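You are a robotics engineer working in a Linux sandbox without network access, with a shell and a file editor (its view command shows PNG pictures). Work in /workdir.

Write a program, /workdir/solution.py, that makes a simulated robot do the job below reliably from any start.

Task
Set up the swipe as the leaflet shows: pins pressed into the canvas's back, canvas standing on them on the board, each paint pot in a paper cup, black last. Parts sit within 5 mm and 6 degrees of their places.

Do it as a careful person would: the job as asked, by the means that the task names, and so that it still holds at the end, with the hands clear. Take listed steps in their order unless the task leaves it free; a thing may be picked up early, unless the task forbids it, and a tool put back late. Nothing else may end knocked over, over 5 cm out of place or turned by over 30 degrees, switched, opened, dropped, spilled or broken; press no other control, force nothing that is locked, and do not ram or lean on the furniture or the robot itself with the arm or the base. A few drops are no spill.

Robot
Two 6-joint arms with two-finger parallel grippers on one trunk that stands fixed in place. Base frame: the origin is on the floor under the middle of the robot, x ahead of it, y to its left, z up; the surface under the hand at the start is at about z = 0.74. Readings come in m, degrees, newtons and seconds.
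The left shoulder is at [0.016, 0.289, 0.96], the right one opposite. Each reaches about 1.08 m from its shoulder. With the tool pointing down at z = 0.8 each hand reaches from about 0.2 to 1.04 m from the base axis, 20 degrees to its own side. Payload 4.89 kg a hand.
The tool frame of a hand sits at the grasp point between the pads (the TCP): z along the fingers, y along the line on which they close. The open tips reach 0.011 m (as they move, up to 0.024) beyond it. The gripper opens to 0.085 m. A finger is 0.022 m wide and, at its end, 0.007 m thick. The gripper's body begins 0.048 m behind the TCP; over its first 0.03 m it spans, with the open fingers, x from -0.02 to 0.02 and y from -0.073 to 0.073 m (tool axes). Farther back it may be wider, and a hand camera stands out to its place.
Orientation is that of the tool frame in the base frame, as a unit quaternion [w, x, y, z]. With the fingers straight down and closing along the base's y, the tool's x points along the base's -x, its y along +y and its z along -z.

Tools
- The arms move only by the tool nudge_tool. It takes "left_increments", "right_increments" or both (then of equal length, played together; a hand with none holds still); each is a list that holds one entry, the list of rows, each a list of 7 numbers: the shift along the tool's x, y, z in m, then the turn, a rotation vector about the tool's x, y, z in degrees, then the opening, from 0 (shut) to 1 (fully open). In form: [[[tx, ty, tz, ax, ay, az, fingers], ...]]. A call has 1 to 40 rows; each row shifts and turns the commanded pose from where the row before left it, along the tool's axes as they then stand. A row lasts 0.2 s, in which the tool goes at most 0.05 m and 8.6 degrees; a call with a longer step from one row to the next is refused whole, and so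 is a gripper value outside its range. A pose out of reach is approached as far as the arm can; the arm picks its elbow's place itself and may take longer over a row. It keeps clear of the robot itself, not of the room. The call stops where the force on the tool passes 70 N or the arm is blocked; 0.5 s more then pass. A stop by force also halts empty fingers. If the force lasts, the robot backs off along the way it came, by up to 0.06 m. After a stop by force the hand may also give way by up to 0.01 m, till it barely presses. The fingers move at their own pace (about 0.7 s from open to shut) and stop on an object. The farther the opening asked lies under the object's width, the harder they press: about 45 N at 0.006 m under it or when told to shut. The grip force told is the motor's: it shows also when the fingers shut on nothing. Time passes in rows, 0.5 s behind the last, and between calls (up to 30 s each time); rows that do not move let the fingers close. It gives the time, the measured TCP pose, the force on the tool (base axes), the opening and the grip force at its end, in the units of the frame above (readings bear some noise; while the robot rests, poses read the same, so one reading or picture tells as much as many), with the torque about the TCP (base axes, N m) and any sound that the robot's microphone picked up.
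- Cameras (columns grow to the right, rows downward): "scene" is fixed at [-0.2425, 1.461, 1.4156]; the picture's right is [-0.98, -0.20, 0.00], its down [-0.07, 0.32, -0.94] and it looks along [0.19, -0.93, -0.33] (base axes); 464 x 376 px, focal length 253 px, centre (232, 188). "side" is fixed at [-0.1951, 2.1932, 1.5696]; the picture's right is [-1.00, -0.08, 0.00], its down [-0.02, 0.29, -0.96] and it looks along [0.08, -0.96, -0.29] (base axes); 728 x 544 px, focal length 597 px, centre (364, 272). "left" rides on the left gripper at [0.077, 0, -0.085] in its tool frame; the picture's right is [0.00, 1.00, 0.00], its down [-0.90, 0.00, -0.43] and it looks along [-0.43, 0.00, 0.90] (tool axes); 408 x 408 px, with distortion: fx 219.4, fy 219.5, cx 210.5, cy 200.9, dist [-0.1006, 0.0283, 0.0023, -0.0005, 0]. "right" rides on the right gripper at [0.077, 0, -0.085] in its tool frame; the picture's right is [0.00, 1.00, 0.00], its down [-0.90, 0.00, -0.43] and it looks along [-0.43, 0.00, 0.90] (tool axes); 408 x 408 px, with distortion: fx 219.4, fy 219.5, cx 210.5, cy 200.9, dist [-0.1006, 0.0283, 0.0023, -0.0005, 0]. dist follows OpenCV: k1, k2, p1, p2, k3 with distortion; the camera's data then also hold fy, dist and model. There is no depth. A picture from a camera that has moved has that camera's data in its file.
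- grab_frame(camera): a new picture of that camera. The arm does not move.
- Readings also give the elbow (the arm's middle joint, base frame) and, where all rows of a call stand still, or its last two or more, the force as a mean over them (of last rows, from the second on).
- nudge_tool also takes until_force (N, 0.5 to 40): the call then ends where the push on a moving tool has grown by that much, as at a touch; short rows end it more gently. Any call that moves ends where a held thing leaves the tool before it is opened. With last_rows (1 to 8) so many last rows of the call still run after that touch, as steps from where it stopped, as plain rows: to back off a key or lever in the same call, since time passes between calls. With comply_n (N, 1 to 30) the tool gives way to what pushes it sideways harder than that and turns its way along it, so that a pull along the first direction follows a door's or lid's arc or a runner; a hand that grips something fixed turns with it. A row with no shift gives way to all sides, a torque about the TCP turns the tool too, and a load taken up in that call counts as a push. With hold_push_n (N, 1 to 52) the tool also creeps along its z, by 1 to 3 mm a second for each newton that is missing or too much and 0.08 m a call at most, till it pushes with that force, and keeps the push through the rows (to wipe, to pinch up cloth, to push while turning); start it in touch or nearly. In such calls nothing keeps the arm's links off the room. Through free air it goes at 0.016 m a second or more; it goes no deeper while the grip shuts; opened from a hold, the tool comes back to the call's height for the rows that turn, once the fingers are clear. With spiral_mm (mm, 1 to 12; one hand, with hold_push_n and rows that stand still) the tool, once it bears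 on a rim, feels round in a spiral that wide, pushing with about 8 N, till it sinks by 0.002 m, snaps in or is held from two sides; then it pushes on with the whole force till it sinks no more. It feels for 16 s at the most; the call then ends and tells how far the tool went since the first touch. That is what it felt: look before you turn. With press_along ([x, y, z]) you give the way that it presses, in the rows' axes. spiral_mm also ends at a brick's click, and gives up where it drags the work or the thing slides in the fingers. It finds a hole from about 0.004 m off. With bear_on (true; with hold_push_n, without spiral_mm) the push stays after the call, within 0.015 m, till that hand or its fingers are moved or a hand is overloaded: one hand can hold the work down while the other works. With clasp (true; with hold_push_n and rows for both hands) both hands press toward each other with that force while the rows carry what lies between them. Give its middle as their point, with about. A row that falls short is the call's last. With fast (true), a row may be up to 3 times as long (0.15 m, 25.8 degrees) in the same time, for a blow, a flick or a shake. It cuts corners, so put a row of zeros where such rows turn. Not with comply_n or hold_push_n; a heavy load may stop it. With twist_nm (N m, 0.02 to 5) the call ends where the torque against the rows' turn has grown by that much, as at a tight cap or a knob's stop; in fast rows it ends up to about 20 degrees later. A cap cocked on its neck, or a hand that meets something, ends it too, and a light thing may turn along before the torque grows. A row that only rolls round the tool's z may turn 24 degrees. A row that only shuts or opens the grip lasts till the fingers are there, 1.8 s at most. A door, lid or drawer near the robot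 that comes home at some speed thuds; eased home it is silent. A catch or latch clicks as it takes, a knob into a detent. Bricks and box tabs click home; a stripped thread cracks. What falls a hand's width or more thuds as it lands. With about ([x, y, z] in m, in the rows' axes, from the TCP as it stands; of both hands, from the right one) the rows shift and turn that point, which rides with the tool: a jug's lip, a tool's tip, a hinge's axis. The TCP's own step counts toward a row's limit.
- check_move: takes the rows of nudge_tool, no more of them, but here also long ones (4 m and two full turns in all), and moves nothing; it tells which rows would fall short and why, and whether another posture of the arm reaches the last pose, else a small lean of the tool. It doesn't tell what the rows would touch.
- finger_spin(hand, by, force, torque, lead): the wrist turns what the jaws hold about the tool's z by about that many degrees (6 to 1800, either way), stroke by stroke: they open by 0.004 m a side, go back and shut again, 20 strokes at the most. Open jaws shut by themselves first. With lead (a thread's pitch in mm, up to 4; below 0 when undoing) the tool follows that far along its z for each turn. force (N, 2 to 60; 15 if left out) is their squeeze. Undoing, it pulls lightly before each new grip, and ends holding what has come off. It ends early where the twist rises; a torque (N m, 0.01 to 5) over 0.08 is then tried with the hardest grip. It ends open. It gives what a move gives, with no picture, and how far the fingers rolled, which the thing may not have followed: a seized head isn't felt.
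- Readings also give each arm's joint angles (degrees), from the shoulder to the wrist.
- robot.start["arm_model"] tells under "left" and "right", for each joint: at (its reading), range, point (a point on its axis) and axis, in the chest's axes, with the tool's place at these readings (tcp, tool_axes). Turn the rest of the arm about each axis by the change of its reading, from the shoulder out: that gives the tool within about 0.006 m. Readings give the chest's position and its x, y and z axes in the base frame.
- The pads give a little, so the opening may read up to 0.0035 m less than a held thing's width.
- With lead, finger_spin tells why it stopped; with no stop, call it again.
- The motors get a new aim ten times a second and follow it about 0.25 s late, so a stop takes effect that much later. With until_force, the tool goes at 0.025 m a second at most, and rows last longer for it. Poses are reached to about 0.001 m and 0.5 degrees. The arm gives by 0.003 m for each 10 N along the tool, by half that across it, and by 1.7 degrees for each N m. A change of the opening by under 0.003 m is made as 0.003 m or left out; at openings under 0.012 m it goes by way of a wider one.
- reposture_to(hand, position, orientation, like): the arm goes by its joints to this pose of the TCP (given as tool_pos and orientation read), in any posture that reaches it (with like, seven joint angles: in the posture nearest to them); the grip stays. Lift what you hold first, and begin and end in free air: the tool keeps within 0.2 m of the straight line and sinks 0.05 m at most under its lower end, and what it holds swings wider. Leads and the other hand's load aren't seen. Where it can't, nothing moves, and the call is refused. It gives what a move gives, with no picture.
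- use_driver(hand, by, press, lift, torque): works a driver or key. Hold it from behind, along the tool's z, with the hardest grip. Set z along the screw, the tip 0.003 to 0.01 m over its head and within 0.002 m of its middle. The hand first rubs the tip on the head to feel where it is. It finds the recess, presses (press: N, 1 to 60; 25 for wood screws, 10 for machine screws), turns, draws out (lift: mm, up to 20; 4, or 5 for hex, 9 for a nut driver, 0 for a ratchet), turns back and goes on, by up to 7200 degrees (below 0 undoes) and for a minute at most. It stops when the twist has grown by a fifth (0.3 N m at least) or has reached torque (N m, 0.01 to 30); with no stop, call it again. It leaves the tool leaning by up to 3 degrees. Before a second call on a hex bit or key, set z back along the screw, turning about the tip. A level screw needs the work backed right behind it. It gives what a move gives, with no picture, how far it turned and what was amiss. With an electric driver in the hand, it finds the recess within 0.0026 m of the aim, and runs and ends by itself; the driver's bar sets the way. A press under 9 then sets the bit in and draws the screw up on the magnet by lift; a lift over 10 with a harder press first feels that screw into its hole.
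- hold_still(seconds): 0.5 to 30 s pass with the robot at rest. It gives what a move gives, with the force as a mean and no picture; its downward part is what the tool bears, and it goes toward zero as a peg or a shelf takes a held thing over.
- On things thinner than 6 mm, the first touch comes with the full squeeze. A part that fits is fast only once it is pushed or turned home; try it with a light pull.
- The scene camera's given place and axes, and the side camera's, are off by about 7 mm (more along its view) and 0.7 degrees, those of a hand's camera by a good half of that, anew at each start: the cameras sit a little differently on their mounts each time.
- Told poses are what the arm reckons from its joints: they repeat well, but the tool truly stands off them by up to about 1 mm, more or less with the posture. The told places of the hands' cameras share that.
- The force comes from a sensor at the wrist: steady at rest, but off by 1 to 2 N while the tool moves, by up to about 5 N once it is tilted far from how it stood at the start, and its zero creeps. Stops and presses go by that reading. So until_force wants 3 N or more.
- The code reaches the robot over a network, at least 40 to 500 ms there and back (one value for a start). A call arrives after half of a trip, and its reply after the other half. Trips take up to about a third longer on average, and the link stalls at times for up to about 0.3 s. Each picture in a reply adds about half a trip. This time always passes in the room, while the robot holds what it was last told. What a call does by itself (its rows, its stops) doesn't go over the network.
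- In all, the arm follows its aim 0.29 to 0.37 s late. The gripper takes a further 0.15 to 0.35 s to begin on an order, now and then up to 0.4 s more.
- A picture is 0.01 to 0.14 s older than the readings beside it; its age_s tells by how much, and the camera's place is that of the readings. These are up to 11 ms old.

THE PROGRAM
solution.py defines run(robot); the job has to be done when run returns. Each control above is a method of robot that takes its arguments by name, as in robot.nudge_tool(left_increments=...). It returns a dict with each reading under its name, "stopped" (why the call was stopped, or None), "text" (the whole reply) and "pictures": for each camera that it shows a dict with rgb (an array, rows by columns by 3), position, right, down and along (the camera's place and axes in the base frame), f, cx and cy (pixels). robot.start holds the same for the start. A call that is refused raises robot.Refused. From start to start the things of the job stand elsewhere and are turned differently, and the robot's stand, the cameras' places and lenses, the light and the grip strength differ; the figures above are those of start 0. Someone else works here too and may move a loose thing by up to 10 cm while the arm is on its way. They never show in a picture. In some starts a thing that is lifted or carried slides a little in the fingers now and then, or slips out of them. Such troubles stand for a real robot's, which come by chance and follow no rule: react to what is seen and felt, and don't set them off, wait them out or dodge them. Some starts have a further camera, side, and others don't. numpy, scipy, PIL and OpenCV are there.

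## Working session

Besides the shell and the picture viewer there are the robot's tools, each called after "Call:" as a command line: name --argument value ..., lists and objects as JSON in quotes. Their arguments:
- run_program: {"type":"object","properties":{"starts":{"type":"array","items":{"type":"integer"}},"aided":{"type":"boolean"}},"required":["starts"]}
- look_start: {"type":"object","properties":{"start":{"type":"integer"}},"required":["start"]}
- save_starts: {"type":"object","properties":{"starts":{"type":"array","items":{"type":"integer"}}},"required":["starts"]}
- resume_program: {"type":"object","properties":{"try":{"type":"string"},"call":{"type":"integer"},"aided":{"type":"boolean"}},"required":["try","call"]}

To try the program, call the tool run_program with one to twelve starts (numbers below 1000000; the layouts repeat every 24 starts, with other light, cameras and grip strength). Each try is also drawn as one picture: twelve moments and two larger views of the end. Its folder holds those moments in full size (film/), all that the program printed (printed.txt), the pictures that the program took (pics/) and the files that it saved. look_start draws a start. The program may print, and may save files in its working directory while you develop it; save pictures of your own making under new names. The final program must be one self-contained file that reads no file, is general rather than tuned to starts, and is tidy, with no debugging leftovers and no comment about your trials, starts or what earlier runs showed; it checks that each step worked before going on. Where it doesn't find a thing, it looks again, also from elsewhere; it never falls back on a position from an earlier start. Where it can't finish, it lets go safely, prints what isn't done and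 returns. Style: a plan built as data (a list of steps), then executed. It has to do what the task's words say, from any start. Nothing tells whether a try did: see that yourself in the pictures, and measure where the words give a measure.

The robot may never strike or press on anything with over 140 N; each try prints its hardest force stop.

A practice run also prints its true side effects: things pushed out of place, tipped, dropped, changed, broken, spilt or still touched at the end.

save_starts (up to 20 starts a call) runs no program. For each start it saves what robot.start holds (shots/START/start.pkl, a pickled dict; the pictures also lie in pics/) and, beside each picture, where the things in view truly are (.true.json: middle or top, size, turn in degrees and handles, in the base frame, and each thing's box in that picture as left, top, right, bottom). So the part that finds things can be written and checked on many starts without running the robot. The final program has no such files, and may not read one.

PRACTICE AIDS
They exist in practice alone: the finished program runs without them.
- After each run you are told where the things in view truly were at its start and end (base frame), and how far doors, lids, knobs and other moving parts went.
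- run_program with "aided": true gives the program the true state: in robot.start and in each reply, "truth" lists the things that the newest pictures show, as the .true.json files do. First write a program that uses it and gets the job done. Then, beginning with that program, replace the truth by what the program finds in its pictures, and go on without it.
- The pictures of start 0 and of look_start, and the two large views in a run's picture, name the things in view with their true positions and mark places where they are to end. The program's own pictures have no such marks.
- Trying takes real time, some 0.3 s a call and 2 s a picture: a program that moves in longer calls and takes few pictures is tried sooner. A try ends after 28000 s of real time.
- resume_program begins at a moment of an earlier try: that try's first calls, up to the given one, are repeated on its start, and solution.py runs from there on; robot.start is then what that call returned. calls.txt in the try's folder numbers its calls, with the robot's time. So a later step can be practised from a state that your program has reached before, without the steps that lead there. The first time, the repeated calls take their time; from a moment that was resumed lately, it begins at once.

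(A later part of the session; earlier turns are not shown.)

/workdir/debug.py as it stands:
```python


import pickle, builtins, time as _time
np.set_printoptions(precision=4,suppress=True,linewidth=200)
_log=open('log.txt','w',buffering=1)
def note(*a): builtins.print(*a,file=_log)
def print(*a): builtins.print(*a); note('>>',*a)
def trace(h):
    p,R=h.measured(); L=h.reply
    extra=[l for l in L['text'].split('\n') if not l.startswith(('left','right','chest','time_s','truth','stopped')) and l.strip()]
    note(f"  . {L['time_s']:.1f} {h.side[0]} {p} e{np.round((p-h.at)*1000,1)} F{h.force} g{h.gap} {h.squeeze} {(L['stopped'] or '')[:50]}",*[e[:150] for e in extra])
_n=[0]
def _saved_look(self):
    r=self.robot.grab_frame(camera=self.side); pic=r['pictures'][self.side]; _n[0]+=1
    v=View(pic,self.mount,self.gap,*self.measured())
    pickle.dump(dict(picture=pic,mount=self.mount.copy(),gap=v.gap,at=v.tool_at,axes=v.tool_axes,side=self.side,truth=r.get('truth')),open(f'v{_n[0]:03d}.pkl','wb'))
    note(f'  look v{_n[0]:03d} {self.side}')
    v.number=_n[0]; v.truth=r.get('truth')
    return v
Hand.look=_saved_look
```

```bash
        """Looks over a hand's side of the table, from one place after the other, till something is found."""
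        side = MIRROR[hand.side][1]
        vantages = [(x, self.scene.board[1] / 2 + side * (y + 0.1 * (side < 0)), side * yaw, lean) for x, y, yaw, lean in VANTAGES]
        for x, y, yaw, lean in ([] if first is None else [(*first[:2], 0, 4)]) + vantages:
            if found():
                return
            take_in(self.overlook(self.use(hand), [x, y], 0.42, yaw, lean), np.array([x, y]))
        if not found():
            raise Trouble(f"{what} not found")

    def take_in_left(self, view, around):
        scene = self.scene
        scene.note_canvas(view, scene.note_pins(view), around, 0.36)
        scene.note_block(view, around, 0.25)

    def take_in_right(self, view, around):
        self.scene.note_cups_and_pots(view, around, 0.36)

    def inspect(self, thing):
        """A thing as a near look shows it, with its neighbours brought up to date."""
        hand = self.hand_near(thing.at)
        for yaw, lean in ((0, 4), (-50 * MIRROR[hand.side][1], 0)):
            view = self.overlook(hand, thing.at, 0.22 + thing.at[2] - TABLE, yaw, lean)
            if thing.kind == "pin":
                found = self.scene.note_pins(view)
                self.scene.note_block(view, thing.at, 0.2)
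            else:
                found = self.scene.note_cups_and_pots(view, thing.at, 0.16)
            alike = [new for new in found if (new.kind, new.colour) == (thing.kind, thing.colour)]
            if alike and min(apart(new.at, thing.at) for new in alike) < 0.12:
                new = min(alike, key=lambda new: apart(new.middle, thing.middle))
                if thing in self.scene.things:
                    self.scene.things.remove(thing)
                if apart(new.middle, thing.middle) > 0.03:
                    raise Trouble(f"the {thing.kind} is no longer where it was")
                return new
        self.scene.things.remove(thing)
        raise Trouble(f"the {thing.kind} is no longer where it was")

    # ------------------------------------------------------------ getting ready

    def tune_camera(self, hand):
        """Finds the board, and from several views of it how the hand's camera sits on its mount."""
        scene = self.scene
        self.use(hand)
        for y in (0.0, 0.3, -0.3):
            if scene.board is None:
                seen = see_board(self.overlook(hand, [0.82, y], 0.45, 0, 6), [0.82, y], 0.4)
                scene.board = seen and seen[0]
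        if scene.board is None:
            raise Trouble("the board is not found")
        sightings = []
        for distance, yaw, lean in TUNING_VIEWS:
            middle = placed(scene.board, [0, 0.04])
            view = self.overlook(hand, middle, distance, yaw, lean)
            seen = see_board(view, middle, 0.24)
            if seen:
                scene.board = seen[0]
                sightings.append((view, seen[1]))
        if len(sightings) < 3:
            scene.board = None
            raise Trouble("the board was seen too seldom")
        mount, frame, error = tune_mount(sightings, scene.board)
        note("   mount", hand.side, mount, frame, error)
        if error > 0.6:
            raise Trouble("the views of the board disagree")
        hand.mount[:], scene.board = mount, frame
        self.tuned.append(hand)

    def find_board(self, hand):
        """Looks for the board again; what is on it goes along."""
        scene, old = self.scene, self.scene.board
        for yaw, lean in ((0, 6), (40, 15), (-40, 15)):
            middle = placed(old, [0, 0.07])
            view = self.overlook(hand, middle, 0.4, yaw, lean)
            if scene.confirm_board(view):
                return
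            filled = see_pots(view, SEATED["pot"], middle, 0.3) + see_cups(view, SEATED["cup"], middle, 0.3)
            seen = see_board(view, middle, 0.3, filled)
            if seen:
                aboard = [thing for kind in ("cup", "pot") for k in range(len(WELLS)) if (thing := scene.seated(kind, k))]
                scene.board = seen[0]
                for thing in aboard:
                    thing.at[:2] = placed(scene.board, WELLS[apart(placed(old, WELLS), thing.at).argmin()])
                if scene.standing is not None:
                    scene.standing = scene.board.copy()
                return
        raise Trouble("the board is not found")

    def find_canvas(self, hand):
        """Looks at the canvas that lies on its face."""
        scene = self.scene
        for distance, yaw, lean in ((0.32, -75, 0), (0.4, 0, 4), (0.4, 70, 0), (0.5, -50, 0)):
            view = self.overlook(hand, scene.lying, distance, yaw, lean)
            if scene.note_canvas(view, scene.note_pins(view), scene.lying, 0.3):
                scene.note_block(view, scene.lying, 0.25)
                return
        scene.lying = None
        raise Trouble("the canvas is no longer where it was")

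    # ------------------------------------------------------------ small things

    def holding(self):
        hand, style = self.holder, self.style
        return hand.squeeze > 0.5 if self.held.kind == "cup" else hand.gap > min(style.closing + 0.001, style.width - 0.004) and hand.squeeze > 5

    def in_hand(self):
        """The held thing in the base frame."""
        at, axes = self.holder.measured()
        return Thing(self.held.kind, at + axes @ self.held.at, axes @ self.held.axis, self.held.colour, self.held.score)

    def hold(self, thing):
        at, axes = self.holder.measured()
        self.held = Thing(thing.kind, (thing.at - at) @ axes, thing.axis @ axes, thing.colour, thing.score)
        self.holder.load = self.held.rings().reshape(-1, 3)

    def check_hold(self, view):
        """Sees how the held thing sits in the fingers now."""
        if not self.holding():
            raise Trouble(f"the {self.held.kind} has slipped out")
        thing, axes = self.in_hand(), self.holder.measured()[1]
        best = thing.refit(view, leeway([0.002, 0.0005, 0.002], [1, 4, 1], axes), 0.004)
        if best.score < 0.7:
            grip = thing.at + thing.axis * self.style.station
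            for turn, slide in itertools.product((0, -15, 15, -30, 30), (0, 0.006)):
                axis = turn_by(axes[:, 1] * turn) @ thing.axis
                guess = Thing(thing.kind, grip - axis * self.style.station - UP * slide, axis, thing.colour)
                fit = guess.refit(view, leeway([0.003, 0.0005, 0.003], [1, 8, 1], axes), 0.006)
                if fit.score > best.score + 0.08:
                    best = fit
        note("   in hand", (best.at - thing.at) @ axes * 1000, turn_of(turn_onto(thing.axis, best.axis)) @ axes, round(best.score, 2))
        if best.score > 0.45:
            self.hold(best)
        return self.in_hand()

    def pick(self, thing, grasp):
        hand, style = self.use(grasp.hand), grasp.style
        hand.opening = style.opening
        self.move_over(hand, grasp.at + UP * HOVER, grasp.axes)
        exact = thing.refit(hand.look(), leeway([0.002, 0.002, 0], [0, 0, 5]), 0.004)
        note("   hover", thing.kind, (exact.at - thing.at) * 1000, angle_between(exact.axis, thing.axis), round(exact.score, 2))
        if exact.score < 0.5:
            raise Trouble(f"the {thing.kind} is no longer where it was")
        turn = turn_onto(thing.axis, exact.axis)
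        hand.arrive(exact.at + turn @ (grasp.at - thing.at) + UP * HOVER, turn @ grasp.axes, 0.001)
        if hand.feel(-UP * HOVER, 5) and hand.measured()[0][2] > grasp.at[2] + 0.0015:
            raise Trouble(f"the fingers met something on their way to the {thing.kind}")
        hand.fingers(style.closing)
        if style.skews != (0,):
            across = hand.axes[:, 1] * np.sign(hand.axes[:, 1] @ exact.axis)
            axis = across if 90 in style.skews else unit(exact.axis - across * (across @ exact.axis))
            exact = Thing(thing.kind, exact.middle - axis * PIN_BODY / 2, axis)
        self.holder, self.style = hand, style
        self.hold(exact)
        if not self.holding():
            raise Trouble(f"the fingers missed the {thing.kind}")
        self.scene.things.remove(thing)

    def placing(self, goal):
        """The tool pose that brings the held thing to a goal."""
        hand = self.holder
        places, axes, costs, ways = placings(self.scene, Grasp(hand, self.style, *hand.measured(), 0), self.in_hand(), goal)
        costs += np.abs(wrap(np.arange(len(costs)) * 10.0)) / (50 if apart(hand.at, goal.at) < 0.06 else 400)
        if not goal.upright and goal.score:
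            costs += 5 * (1 - ways @ goal.axis) ** 0.5
        if not np.isfinite(costs.min()):
            raise Trouble(f"there is no room to put the {goal.kind} down")
        return places[costs.argmin()], axes[costs.argmin()]

    def let_go(self):
        """Opens the fingers, lifts them clear and gives the thing that they held."""
        hand, thing = self.holder, self.in_hand()
        hand.fingers(max(hand.gap, 2 * OUTLINES[thing.kind][0, 1]) + 0.011)
        self.holder = self.held = None
        hand.load = np.zeros((0, 3))
        self.scene.things.append(thing)
        hand.shift(UP * HOVER, 0.012)
        return thing

    def lay_down(self, goal):
        """Leaves the held thing on the table."""
        hand = self.holder
        at, axes = self.placing(goal)
        self.move_over(hand, at + UP * 0.025, axes)
        if self.style.skews == (0,):
            self.check_hold(hand.look())
            at, axes = self.placing(goal)
            hand.arrive(at + UP * 0.02, axes, 0.002)
        hand.feel(UP * (at[2] - hand.measured()[0][2] - (0.002 if goal.kind == "cup" else 0.008)), 4, 0.003)
        thing = self.let_go()
        thing.at, thing.axis = goal.at, goal.axis
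        return thing

    def fetch(self, thing, goal):
        """Picks a thing up so that it can go to its goal, moving it to a better place first if it has to."""
        for _ in range(4):
            thing = self.inspect(thing)
            grasp = direct_grasp(self.scene, self.hands, thing, goal)
            station = way_station(self.scene, self.hands, thing, goal) if grasp is None or grasp.cost > 9 else None
            note("   plan", thing, grasp and (grasp.hand.side, grasp.style, grasp.cost), station and (station[0], station[1].hand.side, station[1].style, station[2]))
            if grasp and not (station and station[0] < grasp.cost):
                return self.pick(thing, grasp)
            if not station:
                raise Trouble(f"there is no way to take the {thing.kind}")
            self.pick(thing, station[1])
            thing = self.lay_down(station[2])
        raise Trouble(f"the {thing.kind} doesn't come to lie right")

    # ------------------------------------------------------------ pins

    def pins_seated(self):
        return 0 if self.scene.lying is None else sum(self.scene.seated("pin", k) is not None for k in range(len(HOLES)))

    def press_pin(self):
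        scene = self.scene
        self.search(self.left, self.take_in_left, lambda: scene.lying is not None and len(scene.all("pin")) >= len(HOLES), "canvas or pins")
        free = [k for k in range(len(HOLES)) if not scene.seated("pin", k)]
        if not free or not scene.loose("pin"):
            return
        k = max(free, key=lambda k: apart(scene.home("pin", k).at, SHOULDER))
        goal = scene.home("pin", k)
        costs = {pin: getattr(direct_grasp(scene, self.hands, pin, goal), "cost", 20) - 5 * pin.score for pin in scene.loose("pin")}
        self.fetch(min(costs, key=costs.get), goal)
        for _ in range(3):
            if self.push_pin(k):
                self.find_canvas(self.hand_near(scene.lying))
                return
        raise Trouble("the pin doesn't go in")

    def push_pin(self, k):
        """Aims the held pin at a hole and presses it in; tells whether it went home."""
        hand, scene = self.holder, self.scene
        needle = PIN_LENGTH - PIN_BODY
        for _ in range(4):
            goal = scene.home("pin", k)
            at, axes = self.placing(goal)
            self.move_over(hand, at + UP * (needle + 0.012), axes)
            view = hand.look()
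            pin = self.check_hold(view)
            marks = find_marks(view, "hole", CANVAS_BACK, goal.at, 0.008, 0.25, 1)
            hole = fit_hole(view, marks[0]) if len(marks) else None
            note("   hole", marks, hole, goal.at)
            if hole is None:
                self.find_canvas(hand)
            elif angle_between(pin.axis, -UP) < 4:
                break
        else:
            raise Trouble("the pin can't be aimed at its hole")

        # A touch beside the hole tells how far along its line of sight the needle's tip is.
        at, axes = view.tool_at, view.tool_axes
        tip = pin.at + pin.axis * PIN_LENGTH
        eye, sight = (view.eye - at) @ axes, unit(tip - view.eye) @ axes
        beside = hole + 0.013 * heading(scene.lying[2]) * -CORNERS[k, 0]
        hand.go(hand.at + beside + UP * 0.006 - tip, pace=0.01)
        if not hand.feel(-UP * 0.014, 4, 0.0015):
            raise Trouble("the needle didn't meet the canvas")
        at, axes = hand.measured()
        eye, sight = at + axes @ eye, axes @ sight
        touch = eye + sight * (CANVAS_BACK - eye[2]) / sight[2]
        note("   touch", (touch - self.in_hand().at - self.in_hand().axis * PIN_LENGTH) * 1000)
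        at = at + hole - touch
        hand.shift(UP * 0.006, 0.01)
        hand.arrive(at + UP * 0.004, axes, 0.0003)
        for force in (28, 38):
            hand.feel(-UP * 0.04, force, 0.002)
            depth = at[2] - hand.measured()[0][2]
            note("   depth", depth, (hand.measured()[0] - at) * 1000)
            if depth > needle - 0.0015:
                pin = self.let_go()
                pin.at, pin.axis = goal.at, goal.axis
                return True
            if depth < 0.004:
                break
        hand.shift(UP * (depth + 0.012), 0.005)
        return False

    # ------------------------------------------------------------ canvas

    def hold_canvas(self, hand, at, axes):
        """Notes where the canvas is in a hand; its z points out of its back."""
        tool_at, tool_axes = hand.measured()
        self.canvas_grip[hand] = (at - tool_at) @ tool_axes, tool_axes.T @ axes
        corners = np.vstack([lattice(*[[-1, 1]] * 3) * CANVAS_BOX, at_height(HOLES, CANVAS_BOX[2] + PIN_BODY)])
        hand.load = self.canvas_grip[hand][0] + corners @ self.canvas_grip[hand][1].T

    def drop_canvas(self, hand):
        del self.canvas_grip[hand]
        hand.load = np.zeros((0, 3))

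    def canvas_pose(self, hand):
        (at, axes), (offset, turn) = hand.measured(), self.canvas_grip[hand]
        return at + axes @ offset, axes @ turn

    def tool_for_canvas(self, hand, at, axes):
        offset, turn = self.canvas_grip[hand]
        return at - axes @ turn.T @ offset, axes @ turn.T

    def grip_canvas(self, hand, width, at, axes):
        hand.fingers(width - 0.012)
        if abs(hand.gap - width + 0.002) > 0.003:
            hand.fingers(width + 0.025)
            raise Trouble("the fingers missed the canvas")
        self.hold_canvas(hand, at, axes)

    def lift_canvas(self):
        """The left hand takes the canvas by a long bar and holds it out with that bar on the far side."""
        hand, scene = self.use(self.left), self.scene
        self.find_canvas(hand)
        frame, style, options = scene.lying, Style(0, 0.005, CANVAS_BAR + 0.015, 0, CANVAS_BAR), []
        middle = at_height(frame, TABLE + CANVAS_BOX[2])
        for bar, half, lean in itertools.product((-1, 1), (0, 180), (-20, -10, 0, 10, 20)):
            axes, turn = facing(frame[2] + half, lean), rot("z", -90 * bar - frame[2])
            at = grip_place(Thing("bar", at_height(placed(frame, [0, bar * (CANVAS_HALF[1] - CANVAS_BAR / 2)]), CANVAS_BACK - 0.006), UP), style, axes)
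            out = HANDOVER + turn @ (at - middle), turn @ axes
            cost = pose_costs(scene.prisms(), hand, at[None], axes[None], style.opening, 0.1)[0]
            cost += pose_costs(scene.prisms(), hand, out[0][None], out[1][None], style.opening, HOVER)[0] + abs(lean) / 20
            options.append((cost, at, axes, out))
        cost, at, axes, out = min(options, key=lambda option: option[0])
        if not np.isfinite(cost):
            raise Trouble("there is no way to take the canvas")
        hand.opening = style.opening
        self.move_over(hand, at + UP * 0.06, axes)
        seen, share = fit_slab(hand.look(), CANVAS_BOX, frame, CANVAS_BACK, 0.003)
        note("   canvas hover", seen - frame, share, cost)
        if share < 0.45 or apart(seen, frame) > 0.004:
            raise Trouble("the canvas is no longer where it was")
        hand.arrive(at + UP * 0.025, axes, 0.001)
        if hand.feel(-UP * 0.025, 5) and hand.measured()[0][2] > at[2] + 0.002:
            raise Trouble("the fingers met something on their way to the canvas")
        self.grip_canvas(hand, CANVAS_BAR, middle, rot("z", frame[2]))
        scene.things = [thing for thing in scene.things if thing.kind != "pin"]
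        scene.lying = None
        hand.shift(UP * 0.02, 0.01)
        hand.travel(*out, HANDOVER[2] - CANVAS_BOX[2] - 0.005, upright=True)

    def edge_grip(self, at, axes, roll):
        """The right hand's pose on the near long edge of the canvas."""
        ahead = axes[:, 1] * np.sign(axes[0, 1])
        normal = axes[:, 2] * np.sign(axes[2, 2]) * roll
        return at + ahead * (CANVAS_BITE - CANVAS_HALF[1] - tip_reach(CANVAS_THICK)), np.column_stack([np.cross(normal, ahead), normal, ahead])

    def hand_canvas_over(self):
        left, right = self.left, self.right
        at, axes = self.canvas_pose(left)
        grip, level = self.edge_grip(at, axes, 1)
        right.opening = 0.055
        right.travel(grip + [-0.09, -0.22, 0.1], level, OVERHEAD)
        right.follow([(grip + [-0.09, 0, 0.05], level)])
        seen = fit_box(right.look(), CANVAS_BOX, at, axes, leeway([0.004, 0.002, 0.004], [1, 6, 1], axes), 0.012)
        note("   handover", (seen[0] - at) * 1000, turn_of(seen[1] @ axes.T), seen[2])
        if seen[2] > 0.5:
            at, axes = seen[:2]
        grip, level = self.edge_grip(at, axes, 1)
        right.go(grip - level[:, 2] * 0.04, level)
        if right.feel(level[:, 2] * 0.04, 5):
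            right.shift(-level[:, 2] * 0.04)
            raise Trouble("the fingers met the canvas's edge")
        self.grip_canvas(right, CANVAS_THICK, at, axes)
        left.fingers(CANVAS_BAR + 0.015)
        self.drop_canvas(left)
        left.shift(UP * 0.07, 0.02)
        left.travel(RESTS["left"], facing(0), left.at[2] - 0.03)

    def turn_canvas_over(self):
        hand = self.right
        rolls = [(TURNOVER, facing(0, 90) @ rot("z", roll)) for roll in (90, 45, 0, -45, -90)]
        hand.follow([rolls[0], None, *rolls[1:]])

    def canvas_over_spots(self):
        """The canvas's pose, face up and tipped forward, with its far pins in their spots."""
        board = self.scene.board
        toe = np.array([0, HOLES[-1, 1] + PIN_OUTLINE[0, 1], -CANVAS_BOX[2] - PIN_BODY])
        tipped = rot("z", board[2]) @ rot("x", -CANVAS_TILT)
        at = at_height(placed(board, toe[:2]), SPOT_FLOOR) - tipped @ toe
        axes = self.canvas_pose(self.right)[1]
        return at, max((tipped @ rot(axis, 180) for axis in "xy"), key=lambda flipped: np.trace(flipped.T @ axes))

    def watch_board(self, yaw=0.0):
        return self.overlook(self.left, placed(self.scene.board, [0, 0.02]), 0.38, yaw, 4)

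    def set_canvas_down(self):
        hand, scene = self.right, self.scene
        at, axes = self.tool_for_canvas(hand, *self.canvas_over_spots())
        hand.follow([(at_height(at, max(hand.at[2], at[2] + 0.015)), axes), None, (at + UP * 0.015, axes)], 0.03)
        for _ in range(4):
            view = self.watch_board()
            if not scene.confirm_board(view):
                hand.shift(UP * 0.04)
                self.find_board(self.left)
                view = self.watch_board()
            at, axes = self.canvas_pose(hand)
            seen = fit_box(view, CANVAS_BOX, at, axes, leeway([0.006, 0.006, 0.0007], [0.5, 0.5, 4], axes), 0.015)
            note("   canvas in hand", (seen[0] - at) * 1000, turn_of(seen[1] @ axes.T), seen[2])
            if seen[2] < 0.5:
                raise Trouble("the canvas is not seen in the fingers")
            self.hold_canvas(hand, *seen[:2])
            at, axes = self.tool_for_canvas(hand, *self.canvas_over_spots())
            moved = apart(hand.measured()[0], at) + 0.15 * np.radians(np.linalg.norm(turn_of(axes @ hand.measured()[1].T)))
            hand.arrive(at + UP * 0.012, axes)
            if moved < 0.006:
                break
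        hand.feel(-UP * 0.018, 4, 0.002)
        note("   canvas down", (hand.measured()[0] - at) * 1000)
        hand.fingers(0.05)
        self.drop_canvas(hand)
        scene.standing = scene.board.copy()
        hand.shift(-heading(bearing(axes[:, 2])) * 0.05, 0.01)
        hand.shift(UP * 0.1)

    def look_at_canvas(self):
        """Sees where the canvas stands on the board."""
        scene = self.scene
        for yaw in (0, -50):
            view = self.watch_board(yaw)
            if not scene.confirm_board(view):
                self.find_board(self.left)
            frame, share = fit_slab(view, CANVAS_BOX, scene.standing, CANVAS_FACE, 0.01)
            note("   standing", frame, scene.board, share)
            if share < 0.55:
                frame = see_slab(view, "pale", CANVAS_BOX, CANVAS_FACE, scene.standing, 0.15)
            if frame is not None:
                scene.standing = np.array([*frame[:2], scene.board[2] + wrap(frame[2] - scene.board[2], 180)])
                return
        scene.standing = None
        raise Trouble("the canvas is not seen on the board")

    def canvas_stands(self):
        scene = self.scene
        return scene.standing is not None and apart(placed(scene.standing, HOLES), placed(scene.board, HOLES)).max() < 0.0035

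    def stand_canvas(self):
        self.lift_canvas()
        self.hand_canvas_over()
        self.turn_canvas_over()
        self.set_canvas_down()
        self.look_at_canvas()

    # ------------------------------------------------------------ cups and pots

    def fill_well(self, kind, k, colour=""):
        """Puts a cup into a well, or the pot of a colour into the cup there."""
        scene = self.scene

        def stock():
            return [thing for thing in scene.loose(kind) if thing.colour == colour]

        self.search(self.right, self.take_in_right, lambda: len(scene.all("cup")) >= len(WELLS) and stock()
                    and {pot.colour for pot in scene.all("pot")} >= set(LEAFLET_ORDER), "cups or pots")
        goal = scene.home(kind, k)
        costs = {thing: getattr(direct_grasp(scene, self.hands, thing, goal), "cost", 20) - 5 * thing.score for thing in stock()}
        self.fetch(min(costs, key=costs.get), goal)
        hand = self.holder
        for _ in range(3):
            at, axes = self.placing(scene.home(kind, k))
            self.move_over(hand, at + UP * RISES[kind], axes)
            view = hand.look()
            thing = self.check_hold(view)
            if not scene.confirm_board(view):
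                self.find_board(hand)
                continue
            if angle_between(thing.axis, -UP) > 5:
                continue
            at, axes = self.placing(scene.home(kind, k))
            hand.arrive(at + UP * 0.065, axes, 0.001)
            hand.feel(-UP * (0.067 if kind == "cup" else 0.075), 4)
            note("   down", (hand.measured()[0] - at) * 1000)
            if hand.measured()[0][2] < at[2] + 0.005:
                scene.things.remove(self.let_go())
                view = self.overlook(hand, goal.at, 0.28, bearing(goal.at - SHOULDER * MIRROR[hand.side]), 8)
                scene.note_cups_and_pots(view, goal.at, 0.2)
                return
        raise Trouble(f"the {kind} doesn't go into its place")

    # ------------------------------------------------------------ after a trouble

    def recover(self):
        """Leaves the hands empty and clear of the table."""
        if self.held and self.holding():
            scene, thing = self.scene, self.in_hand()
            spots = free_spots(scene, thing, thing.at)
            for spot in spots[:-1]:
                goal = resting(thing, spot)
                if np.isfinite(placings(scene, Grasp(self.holder, self.style, *self.holder.measured(), 0), thing, goal)[2].min()):
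                    break
            self.lay_down(goal)
        self.holder = self.held = None
        for hand in self.hands:
            hand.load = np.zeros((0, 3))
            if hand.at[2] < OVERHEAD:
                hand.shift(UP * HOVER, 0.015)

    def clear_hands(self):
        for hand in self.hands:
            self.rest(hand)

    def hands_clear(self):
        return all(np.linalg.norm(hand.at - RESTS[hand.side]) < 0.02 for hand in self.hands)

E
cat > src/h_plan.py <<'E'

# ---------------------------------------------------------------- the plan

@dataclass
class Step:
    name: str
    do: object
    done: object
    tries: int = 6


def make_plan(job):
    scene = job.scene
    plan = [Step(f"{hand.side} camera tuned on the board", partial(job.tune_camera, hand), partial(job.tuned.count, hand), 3)
            for hand in (job.right, job.left)]
    plan += [Step(f"pin {n} pressed into the canvas", job.press_pin, lambda n=n: job.pins_seated() >= n)
             for n in range(1, len(HOLES) + 1)]
    plan += [Step("canvas standing on the board", job.stand_canvas, job.canvas_stands, 1)]
    plan += [Step(f"cup {k + 1} in the rack", partial(job.fill_well, "cup", k), partial(scene.seated, "cup", k))
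             for k in range(len(WELLS))]
    plan += [Step(f"{colour} pot in its cup", partial(job.fill_well, "pot", k, colour), partial(scene.seated, "pot", k))
             for k, colour in enumerate(LEAFLET_ORDER)]
    return plan + [Step("hands clear", job.clear_hands, job.hands_clear)]


def run(robot):
    job = Job(robot)
    plan = make_plan(job)
    for number, step in enumerate(plan):
        for _ in range(step.tries):
            if step.done():
                break
            note("== STEP", step.name)
            try:
                step.do()
            except Trouble as trouble:
                print(f"{step.name}: {trouble}")
                job.recover()
        if not step.done():
            print("Not done:", "; ".join(step.name for step in plan[number:]))
            return
    print("The swipe is set up.")
E
python - <<'E'
s=open('/workdir/src/a_geometry.py').read()
s=s.replace("from dataclasses import dataclass\n","from dataclasses import dataclass\nfrom functools import partial\n").replace(", linear_sum_assignment","")
open('/workdir/src/a_geometry.py','w').write(s)
s=open('/workdir/src/f_planner.py').read()
a=s.index('def way_station')
s=s[:a]+'''def free_spots(scene, thing, toward):
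    """Free places on the table around the board, the handiest first."""
    spots = at_height(placed(scene.board, lattice(np.arange(-0.48, 0.49, 0.03), np.arange(-0.11, 0.2, 0.03))), TABLE)
    crowding = np.maximum(0.08 - clearance(spots, scene.prisms([thing])), 0)
    return spots[np.argsort(apart(spots, thing.at) + apart(spots, toward) + 10 * crowding)][:75:3]


def resting(thing, spot, axis=None):
    """A thing as it rests on the table: a pin on its side, pointing along axis if one is given; a cup or pot upright."""
    length = OUTLINES[thing.kind][-1, 0]
    if thing.kind != "pin":
        return Thing(thing.kind, spot + UP * length, -UP, thing.colour)
    way = heading(0, PIN_SLOPE) if axis is None else axis
    return Thing("pin", spot + UP * PIN_LYING - way * length / 2, way, score=float(axis is not None))


def way_station(scene, hands, thing, goal):
    """Cost, grasp of a thing and a free place to leave it in, from which it goes to its goal in one go; or None."""
    options = grasps(scene, hands, thing, STYLES[thing.kind] + (PIN_RESCUES if thing.kind == "pin" else []))
    others = Scene()
    vars(others).update(vars(scene), things=[other for other in scene.things if other is not thing])
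    plans = []
    for grasp, spot in itertools.product(options[:8], free_spots(scene, thing, goal.at)):
        _, _, costs, ways = placings(scene, grasp, thing, resting(thing, spot))
        able = np.flatnonzero(np.isfinite(costs))
        for k in able[::3] if thing.kind == "pin" else able[np.argsort(costs[able])[:1]]:
            left = resting(thing, spot, ways[k])
            onward = direct_grasp(others, hands, left, goal)
            if onward:
                plans.append((grasp.cost + costs[k] + onward.cost, grasp, left))
        if len(plans) >= 3:
            break
    return min(plans, key=lambda plan: plan[0], default=None)

'''
open('/workdir/src/f_planner.py','w').write(s)
E
cat > build.sh <<'E'
cd /workdir; cat src/*.py debug.py ${1:-/dev/null} > solution.py; python -c "import ast;ast.parse(open('solution.py').read())"
E
cat > t4.py <<'E'
exec(open('dev.py').read())
def note(*a): print(*a)
M={s:pickle.load(open(f'mount_{s}.pkl','rb')) for s in ('left','right')}
run='015_start1'
job=Job.__new__(Job); job.scene=S=Scene(); S.board=np.array([0.801,0.01,-90])
for n,a in ((1,[0.85,0.42]),(2,[0.85,0.1]),(3,[0.72,0.3]),(4,[0.98,0.3])):
    v=VP(run,n,M['left']); t=time.time(); job.take_in_left(v,np.array(a)); print(n,S.lying,S.block,len(S.things),time.time()-t,fit_slab(v,CANVAS_BOX,S.lying,CANVAS_BACK,0.003))
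for n,a in ((9,[0.85,-0.48]),(10,[0.85,-0.16]),(11,[0.72,-0.45]),(12,[0.98,-0.4]),(13,[0.82,0])):
    v=VP(run,n,M['right']); t=time.time(); job.take_in_right(v,np.array(a)); print(n,len(S.things),time.time()-t,S.confirm_board(v))
for t in S.things: print(t.kind,t.colour,t.at,round(t.score,2))
class H: 
    def __init__(s,side): s.side=side
HS=[H('left'),H('right')]
for t in S.things:
    t0=time.time(); goal=S.home(t.kind,0); g=direct_grasp(S,HS,t,goal); w=None if g else way_station(S,HS,t,goal)
    print(t.kind,g and (g.hand.side,round(g.cost,1),np.degrees(np.arcsin(-g.axes[2,0])).round()),w and (round(w[0],1),w[2].at),round(time.time()-t0,1))
E
python t4.py; sh build.sh
```

```text
   slab warm [0.8465 0.3996 0.0625] 0.79 0.98
1 [0.9121 0.2808 1.584 ] [0.8465 0.3996 0.0625] 4 1.956305980682373 (array([0.9126, 0.2818, 1.5713]), 0.7)
2 [0.9115 0.2802 1.4864] [0.8456 0.4002 0.2306] 4 0.8598229885101318 (array([0.9118, 0.2801, 1.4753]), 0.9206349206349206)
3 [0.9118 0.2813 1.5528] [0.8456 0.4002 0.2306] 4 0.7034525871276855 (array([0.9113, 0.2813, 1.4444]), 0.9324324324324325)
4 [0.9111 0.2804 1.4776] [0.8456 0.4002 0.2306] 4 0.6915731430053711 (array([0.9107, 0.2805, 1.4275]), 1.0)
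   board marks [3, 8] [  0.8008   0.0098 -90.0811]
9 12 0.8929073810577393 True
   board marks [0, 1, 2, 3, 4, 5, 6, 7, 8] [  0.8007   0.0093 -90.1373]
10 13 1.1264855861663818 True
   board marks [3] [  0.8007   0.0093 -90.1373]
11 13 0.848139762878418 False
   board marks [] [  0.8007   0.0093 -90.1373]
12 14 0.8466780185699463 False
   board marks [0, 1, 2, 3, 4, 5, 6, 7, 8] [  0.8005   0.0092 -90.1245]
13 14 0.7829129695892334 True
pin  [0.6688 0.3957 0.7501] 0.75
pin  [0.6954 0.1944 0.7501] 0.73
pin  [0.9124 0.459  0.7501] 0.8
pin  [1.0817 0.4112 0.7501] 0.78
cup  [ 0.7255 -0.312   0.795 ] 0.95
cup  [ 0.7974 -0.4263  0.795 ] 0.95
cup  [ 0.7135 -0.2292  0.795 ] 0.87
pot magenta [ 1.0288 -0.3152  0.816 ] 0.9
pot black [ 0.9411 -0.3159  0.816 ] 0.89
pot violet [ 0.915  -0.4324  0.816 ] 0.91
cup  [ 0.8614 -0.3148  0.795 ] 0.88
pot teal [ 0.9    -0.2288  0.816 ] 0.87
pot green [ 1.0339 -0.1131  0.816 ] 0.76
cup  [ 0.7982 -0.2256  0.795 ] 0.7
pin ('left', np.float64(3.3), np.float64(-50.0)) None 0.0
pin ('left', np.float64(4.2), np.float64(-50.0)) None 0.0
pin None (np.float64(6.6), array([0.9547, 0.5027, 0.7501])) 0.3
pin None (np.float64(5.7), array([0.7981, 0.4968, 0.7501])) 0.4
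cup ('left', np.float64(1.9), np.float64(25.0)) None 0.3
cup ('right', np.float64(2.4), np.float64(35.0)) None 0.3
cup ('left', np.float64(1.6), np.float64(15.0)) None 0.3
pot ('right', np.float64(2.7), np.float64(35.0)) None 0.1
pot ('right', np.float64(2.5), np.float64(35.0)) None 0.2
pot ('right', np.float64(2.4), np.float64(35.0)) None 0.2
cup ('right', np.float64(2.6), np.float64(35.0)) None 0.2
pot ('right', np.float64(2.4), np.float64(35.0)) None 0.2
pot ('right', np.float64(2.5), np.float64(40.0)) None 0.1
cup ('left', np.float64(1.9), np.float64(25.0)) None 0.3
```

```bash
cd /workdir && wc -l src/*.py debug.py dev.py && cat src/a_geometry.py src/b_arms.py
```

```text
  134 src/a_geometry.py
  185 src/b_arms.py
  292 src/c_vision.py
  186 src/d_things.py
  148 src/e_scene.py
  137 src/f_planner.py
  548 src/g_steps.py
   42 src/h_plan.py
   20 debug.py
   32 dev.py
 1724 total
"""Sets up a paint swipe: pins into the canvas, canvas onto the board, cups into the rack, pots into the cups."""
import itertools
from dataclasses import dataclass
from functools import partial

import cv2
import numpy as np
from scipy.ndimage import gaussian_filter1d
from scipy.optimize import least_squares
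from scipy.spatial.transform import Rotation

# ---------------------------------------------------------------- the kit (metres; heights are in the base frame)

TABLE = 0.74

CANVAS_HALF, CANVAS_THICK, CANVAS_BAR = np.array([0.1525, 0.051]), 0.022, 0.03
CANVAS_BOX, CANVAS_BACK = np.append(CANVAS_HALF, CANVAS_THICK / 2), TABLE + CANVAS_THICK
CORNERS = np.array([[-1, -1], [-1, 1], [1, -1], [1, 1]])
HOLES = CORNERS * [0.1385, 0.037]

# The board's frame lies amid its four spots; x runs along it and y points to the rack.
WELLS = np.array([[0.068 * k, 0.114] for k in range(-2, 3)])
SPOT_RADIUS, WELL_RADIUS = 0.012, 0.0237
SPOT_FLOOR, BOARD_TOP, WELL_EDGE, RACK_TOP, WELL_FLOOR = TABLE + np.array([0.0135, 0.016, 0.032, 0.034, 0.012])
LEAFLET_ORDER = ("green", "magenta", "teal", "violet", "black")

BLOCK_BOX, BLOCK_TOP = np.array([0.09, 0.024, 0.0105]), TABLE + 0.021

# A pin's outline as distances from its head's top and radii; its needle goes on to the full length.
PIN_OUTLINE = np.array([[0, 9.6], [1, 10.3], [5.5, 10.3], [8, 6.5], [23.5, 7.3], [30, 13], [31, 13]]) / 1000
PIN_BODY, PIN_LENGTH, PIN_LYING, PIN_SLOPE = 0.031, 0.044, 0.0115, 5.0
CANVAS_FACE = SPOT_FLOOR + PIN_BODY + CANVAS_THICK

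CUP_HIGH, CUP_RADIUS, CUP_RIM, CUP_FOOT = 0.055, 0.027, 0.0255, 0.02
POT_HIGH, POT_RADIUS, LID_DISC, POT_FOOT = 0.076, 0.029, 0.0203, 0.0165

# The heights of the things' tops in their places, and how far they must be lifted to pass over the others.
SEATED = {"pin": CANVAS_BACK + PIN_BODY, "cup": WELL_FLOOR + CUP_HIGH, "pot": WELL_FLOOR + 0.005 + POT_HIGH}
KIT = {"pin": len(HOLES), "cup": len(WELLS), "pot": 1}
RISES = {"pin": 0.05, "cup": 0.08, "pot": 0.08}

UP = np.array([0.0, 0.0, 1.0])
FINGERS_DOWN = np.diag([-1.0, 1.0, -1.0])


class Trouble(Exception):
    """Something didn't work out; the step is to be tried again."""


# ---------------------------------------------------------------- geometry

def unit(v):
    v = np.asarray(v, float)
    return v / np.linalg.norm(v, axis=-1, keepdims=True)


def rot(axis, deg):
    """Rotation matrices about the axis "x", "y" or "z"."""
    i = "xyz".index(axis)
    j, k = (i + 1) % 3, (i + 2) % 3
    angle = np.radians(deg)
    matrix = np.zeros(np.shape(angle) + (3, 3))
    matrix[..., i, i] = 1
    matrix[..., j, j] = matrix[..., k, k] = np.cos(angle)
    matrix[..., k, j], matrix[..., j, k] = np.sin(angle), -np.sin(angle)
    return matrix


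def turn_of(matrix):
    """Rotation vector of a matrix, in degrees."""
    return np.degrees(Rotation.from_matrix(matrix).as_rotvec())


def turn_by(vector):
    return Rotation.from_rotvec(np.radians(vector)).as_matrix()


def turn_onto(a, b):
    """The shortest rotation that takes one direction to another."""
    return turn_by(unit(np.cross(a, b) + [1e-12, 0, 0]) * angle_between(a, b))


def angle_between(a, b):
    return float(np.degrees(np.arctan2(np.linalg.norm(np.cross(a, b)), np.dot(a, b))))


def heading(deg, rise=0.0):
    return (rot("z", deg) @ rot("y", -rise))[..., 0]


def bearing(v):
    return float(np.degrees(np.arctan2(v[1], v[0])))


def wrap(deg, period=360):
    return (deg + period / 2) % period - period / 2


def at_height(xy, z):
    xy = np.asarray(xy, float)[..., :2]
    return np.concatenate([xy, np.full(xy.shape[:-1] + (1,), z)], -1)


def apart(a, b):
    """Distance in the table's plane."""
    return np.linalg.norm(np.asarray(a)[..., :2] - np.asarray(b)[..., :2], axis=-1)


def placed(frame, local):
    """Points of a flat frame (x, y, yaw) in the base frame."""
    return np.asarray(local, float) @ rot("z", frame[2])[:2, :2].T + frame[:2]


def fit_frame(local, seen):
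    """The flat frame that takes the local points nearest to the seen ones."""
    local, seen = np.asarray(local, float), np.asarray(seen, float)[:, :2]
    a, b = local - local.mean(0), seen - seen.mean(0)
    yaw = bearing([np.sum(a * b), np.sum(a[:, 0] * b[:, 1] - a[:, 1] * b[:, 0])])
    return np.array([*(seen.mean(0) - rot("z", yaw)[:2, :2] @ local.mean(0)), yaw])


def facing(yaw, lean=0.0):
    """Tool pointing down, leaned toward the bearing yaw; the camera rides on the side away from that bearing."""
    return rot("z", yaw) @ rot("y", -np.asarray(lean, float)) @ FINGERS_DOWN


def spokes(count):
    return heading(np.arange(count) * 360 / count)


def lattice(*axes):
    """All combinations of the given values, as rows."""
    return np.array(list(itertools.product(*axes)), float)


# ---------------------------------------------------------------- arms

SHOULDER = np.array([0.06, 0.42, 0.96])
MIRROR = {"left": np.array([1.0, 1.0, 1.0]), "right": np.array([1.0, -1.0, 1.0])}
UPPER_ARM, FOREARM, WRIST_SIDE, WRIST_OUT, TOOL_LENGTH = 0.425, 0.392, 0.134, 0.1, 0.242
JOINT_RANGE = np.array([[-100, 100], [-40, 105], [10, 155], [0, 268], [25, 155], [-171, 171]])
FULL_GAP = 0.085
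OVERHEAD = TABLE + 0.115
CAMERA_AT = np.array([0.0768, 0.0, -0.085])


def joints_for(side, at, axes):
    """Joint angles for tool poses, with the elbow up; not a number where a pose is out of reach."""
    flip = MIRROR[side]
    axes = axes * flip * flip[:, None]
    wrist = at * flip - TOOL_LENGTH * axes[..., 2] - SHOULDER
    radius = np.hypot(wrist[..., 0], wrist[..., 1])
    with np.errstate(invalid="ignore"):
        pan = np.arctan2(wrist[..., 1], wrist[..., 0]) + np.arcsin(WRIST_SIDE / radius)
        local = rot("z", -np.degrees(pan)) @ axes @ FINGERS_DOWN
        pitch = np.arctan2(local[..., 0, 2], local[..., 2, 2])
        out = np.sqrt(radius ** 2 - WRIST_SIDE ** 2) - WRIST_OUT * np.cos(pitch)
        up = wrist[..., 2] + WRIST_OUT * np.sin(pitch)
        elbow = np.arccos((out ** 2 + up ** 2 - UPPER_ARM ** 2 - FOREARM ** 2) / (2 * UPPER_ARM * FOREARM))
    lift = np.arctan2(out, up) - np.arctan2(FOREARM * np.sin(elbow), UPPER_ARM + FOREARM * np.cos(elbow))
    swing = np.arccos(np.clip(local[..., 1, 2], -1, 1))
    roll = np.arctan2(local[..., 1, 0], local[..., 1, 1])
    return np.degrees(np.stack([-pan, lift, elbow, lift + elbow - pitch, swing, roll], -1))


def axes_for(side, joints):
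    """The tool's axes at these joint angles."""
    pan, lift, elbow, bend, swing, roll = np.moveaxis(joints, -1, 0)
    axes = rot("z", -pan) @ rot("y", lift + elbow - bend) @ rot("x", swing - 90) @ rot("z", roll) @ FINGERS_DOWN
    return axes * MIRROR[side] * MIRROR[side][:, None]


def ease(side, at, axes):
    """Degrees that the joint nearest to its limit has left at tool poses; negative where the arm can't take them."""
    joints = joints_for(side, at, axes)
    room = np.minimum(joints - JOINT_RANGE[:, 0], JOINT_RANGE[:, 1] - joints).min(-1)
    folded = 275 - joints[..., 3] - np.maximum(np.abs(joints[..., 4] - 90) - 25, 0)
    return np.nan_to_num(np.minimum(room, folded), nan=-99.0)


def tip_reach(gap):
    """How far the fingertips stand beyond the TCP."""
    return np.sqrt(0.0575 ** 2 - (gap / 2 - 0.0055) ** 2) - 0.0336


def hand_points(gap):
    """Points on the skin of the fingers, the gripper and the camera, in the tool's frame."""
    inner, tip = gap / 2, tip_reach(gap)
    finger = [lattice([-0.011, -0.0055, 0, 0.0055, 0.011], [inner, inner + 0.008], tip - np.array([0, 0.008, 0.016])),
              lattice([-0.0135, 0, 0.0135], [inner + 0.013], [tip - 0.022]),
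              lattice([-0.0135, 0, 0.0135], [inner + 0.022], [tip - 0.034]),
              lattice([-0.02, 0, 0.02], [inner + 0.013, inner + 0.031], [tip - 0.047]),
              lattice([-0.02, 0.02], [0.03, 0.05, 0.07], [-0.06, -0.085])]
    body = [at_height(0.045 * spokes(12), z) for z in (-0.068, -0.11, -0.15)]
    wrist = [at_height(0.06 * spokes(12), z) for z in (-0.19, -0.24, -0.29)]
    camera = CAMERA_AT + lattice(*[[-0.02, 0, 0.02]] * 3)
    return np.vstack([*finger, np.vstack(finger) * [1, -1, 1], *body, *wrist, camera])


class Hand:
    """One arm, with the pose that it was last told, what it carries and what is known of its camera's mount."""

    def __init__(self, robot, side):
        self.robot, self.side, self.reply = robot, side, robot.start
        self.at, self.axes = self.measured()
        self.opening = min(self.gap, FULL_GAP)
        self.load = np.zeros((0, 3))
        self.mount = np.zeros(6)

    def measured(self):
        w, x, y, z = self.reply[self.side + "_orientation"]
        return np.array(self.reply[self.side + "_tool_pos"], float), Rotation.from_quat([x, y, z, w]).as_matrix()

    @property
    def gap(self):
        return float(self.reply[self.side + "_finger_gap"])

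    @property
    def squeeze(self):
        return float(self.reply[self.side + "_gripper_force"])

    @property
    def force(self):
        return np.array(self.reply[self.side + "_contact_force"], float)

    def play(self, poses, pace=0.04, still=2, **options):
        """Goes straight from pose to pose (None pauses); tells why the move was stopped, if it was."""
        rest = [0.0] * 6 + [float(np.clip(self.opening / FULL_GAP, 0, 1))]
        rows, at, axes = [], self.at, self.axes
        for pose in poses:
            if pose is None:
                rows.append((rest, at, axes))
                continue
            shift, turn = pose[0] - at, turn_of(axes.T @ pose[1])
            count = int(max(np.linalg.norm(shift) / pace, np.linalg.norm(turn) / 8)) + 1
            for _ in range(count):
                row = [*map(float, axes.T @ shift / count), *map(float, turn / count), rest[6]]
                at, axes = at + shift / count, axes @ turn_by(turn / count)
                rows.append((row, at, axes))
        rows += [(rest, at, axes)] * still
        for first in range(0, len(rows), 40):
            part = rows[first:first + 40]
            self.reply = self.robot.nudge_tool(**{self.side + "_increments": [[row for row, _, _ in part]]}, **options)
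            self.at, self.axes = part[-1][1:]
            trace(self)
            if self.reply["stopped"] or np.linalg.norm(self.measured()[0] - self.at) > 0.02:
                self.at, self.axes = self.measured()
                return self.reply["stopped"] or "fell short"
        return None

    def go(self, at, axes=None, pace=0.04):
        self.follow([(np.asarray(at, float), self.axes if axes is None else axes)], pace)

    def follow(self, poses, pace=0.04):
        stopped = self.play(poses, pace)
        if stopped:
            raise Trouble(f"the {self.side} arm didn't get through: {stopped}")

    def shift(self, by, pace=0.04):
        self.go(self.at + by, pace=pace)

    def arrive(self, at, axes, within=0.0006):
        """Goes to a near pose, making up for how far the arm stands off what it is told."""
        for _ in range(3):
            now, turned = self.measured()
            if np.linalg.norm(at - now) < within and np.linalg.norm(turn_of(axes @ turned.T)) < 0.6:
                break
            self.go(self.at + at - now, axes @ turned.T @ self.axes, 0.01)

    def feel(self, by, force, pace=0.005):
        """Goes on till the push has grown by a force; tells whether it met something."""
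        return self.play([(self.at + by, self.axes)], pace, until_force=force) is not None

    def fingers(self, gap):
        self.opening = gap
        self.play([], still=1)

    def travel(self, at, axes, floor, upright=False):
        """Goes up till hand and load are above the floor's height, across, and down to a pose."""
        start, goal = joints_for(self.side, self.at, self.axes), joints_for(self.side, at, axes)
        if np.isnan(goal).any():
            raise Trouble(f"the {self.side} arm can't reach {np.round(at, 3)}")
        if np.isnan(start).any():
            start = np.delete(self.reply[self.side + "_joint angles"], 2)
        count = int(max(np.abs(goal - start).max() / 6, np.linalg.norm(at - self.at) / 0.035)) + 1
        shares = np.linspace(0, 1, count + 1)
        turns = axes_for(self.side, start + shares[:, None] * (goal - start))
        places = self.at + shares[:, None] * (at - self.at)
        if upright:
            spins = turns @ self.axes.T
            yaws = np.degrees(np.arctan2(spins[:, 1, 0] - spins[:, 0, 1], spins[:, 0, 0] + spins[:, 1, 1]))
            level = rot("z", yaws) @ self.axes
            if (ease(self.side, places, level) > 0).all():
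                turns = level
        lowest = (turns[:, 2] @ np.vstack([hand_points(self.opening), self.load]).T).min(1)
        places[:, 2] = np.maximum(places[:, 2], floor - lowest)
        for _ in range(15):
            short = np.nan_to_num(joints_for(self.side, places, turns)[:, 2]) < JOINT_RANGE[2, 0]
            places[short, :2] += 0.004 * unit((SHOULDER * MIRROR[self.side] - places[short])[:, :2])
        poses = list(zip(places, turns))
        rise = [None] * 2 * int(places[0, 2] > self.at[2] + 0.005)
        sink = [None] * 2 * int(places[-1, 2] > at[2] + 0.005)
        self.follow(poses[:1] + rise + poses[1:] + sink + [(at, axes)])

    def look(self):
        picture = self.robot.grab_frame(camera=self.side)["pictures"][self.side]
        return View(picture, self.mount, self.gap, *self.measured())

    def peer(self, target, distance, yaw=0.0, lean=0.0):
        """Takes a picture of a point from about the given side, leaning the hand outward as far as its reach needs."""
        outward = rot("z", bearing(target - SHOULDER * MIRROR[self.side]))
        axes = outward @ rot("y", -np.arange(0.0, 60, 4)) @ outward.T @ facing(yaw, lean)
        places = target - axes @ (CAMERA_AT + distance * heading(180, 80))
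        fits = np.flatnonzero(ease(self.side, places, axes) > 10)
        if not len(fits):
            raise Trouble(f"the {self.side} camera can't be brought to {np.round(target, 2)}")
        self.travel(places[fits[0]], axes[fits[0]], OVERHEAD)
        return self.look()
```

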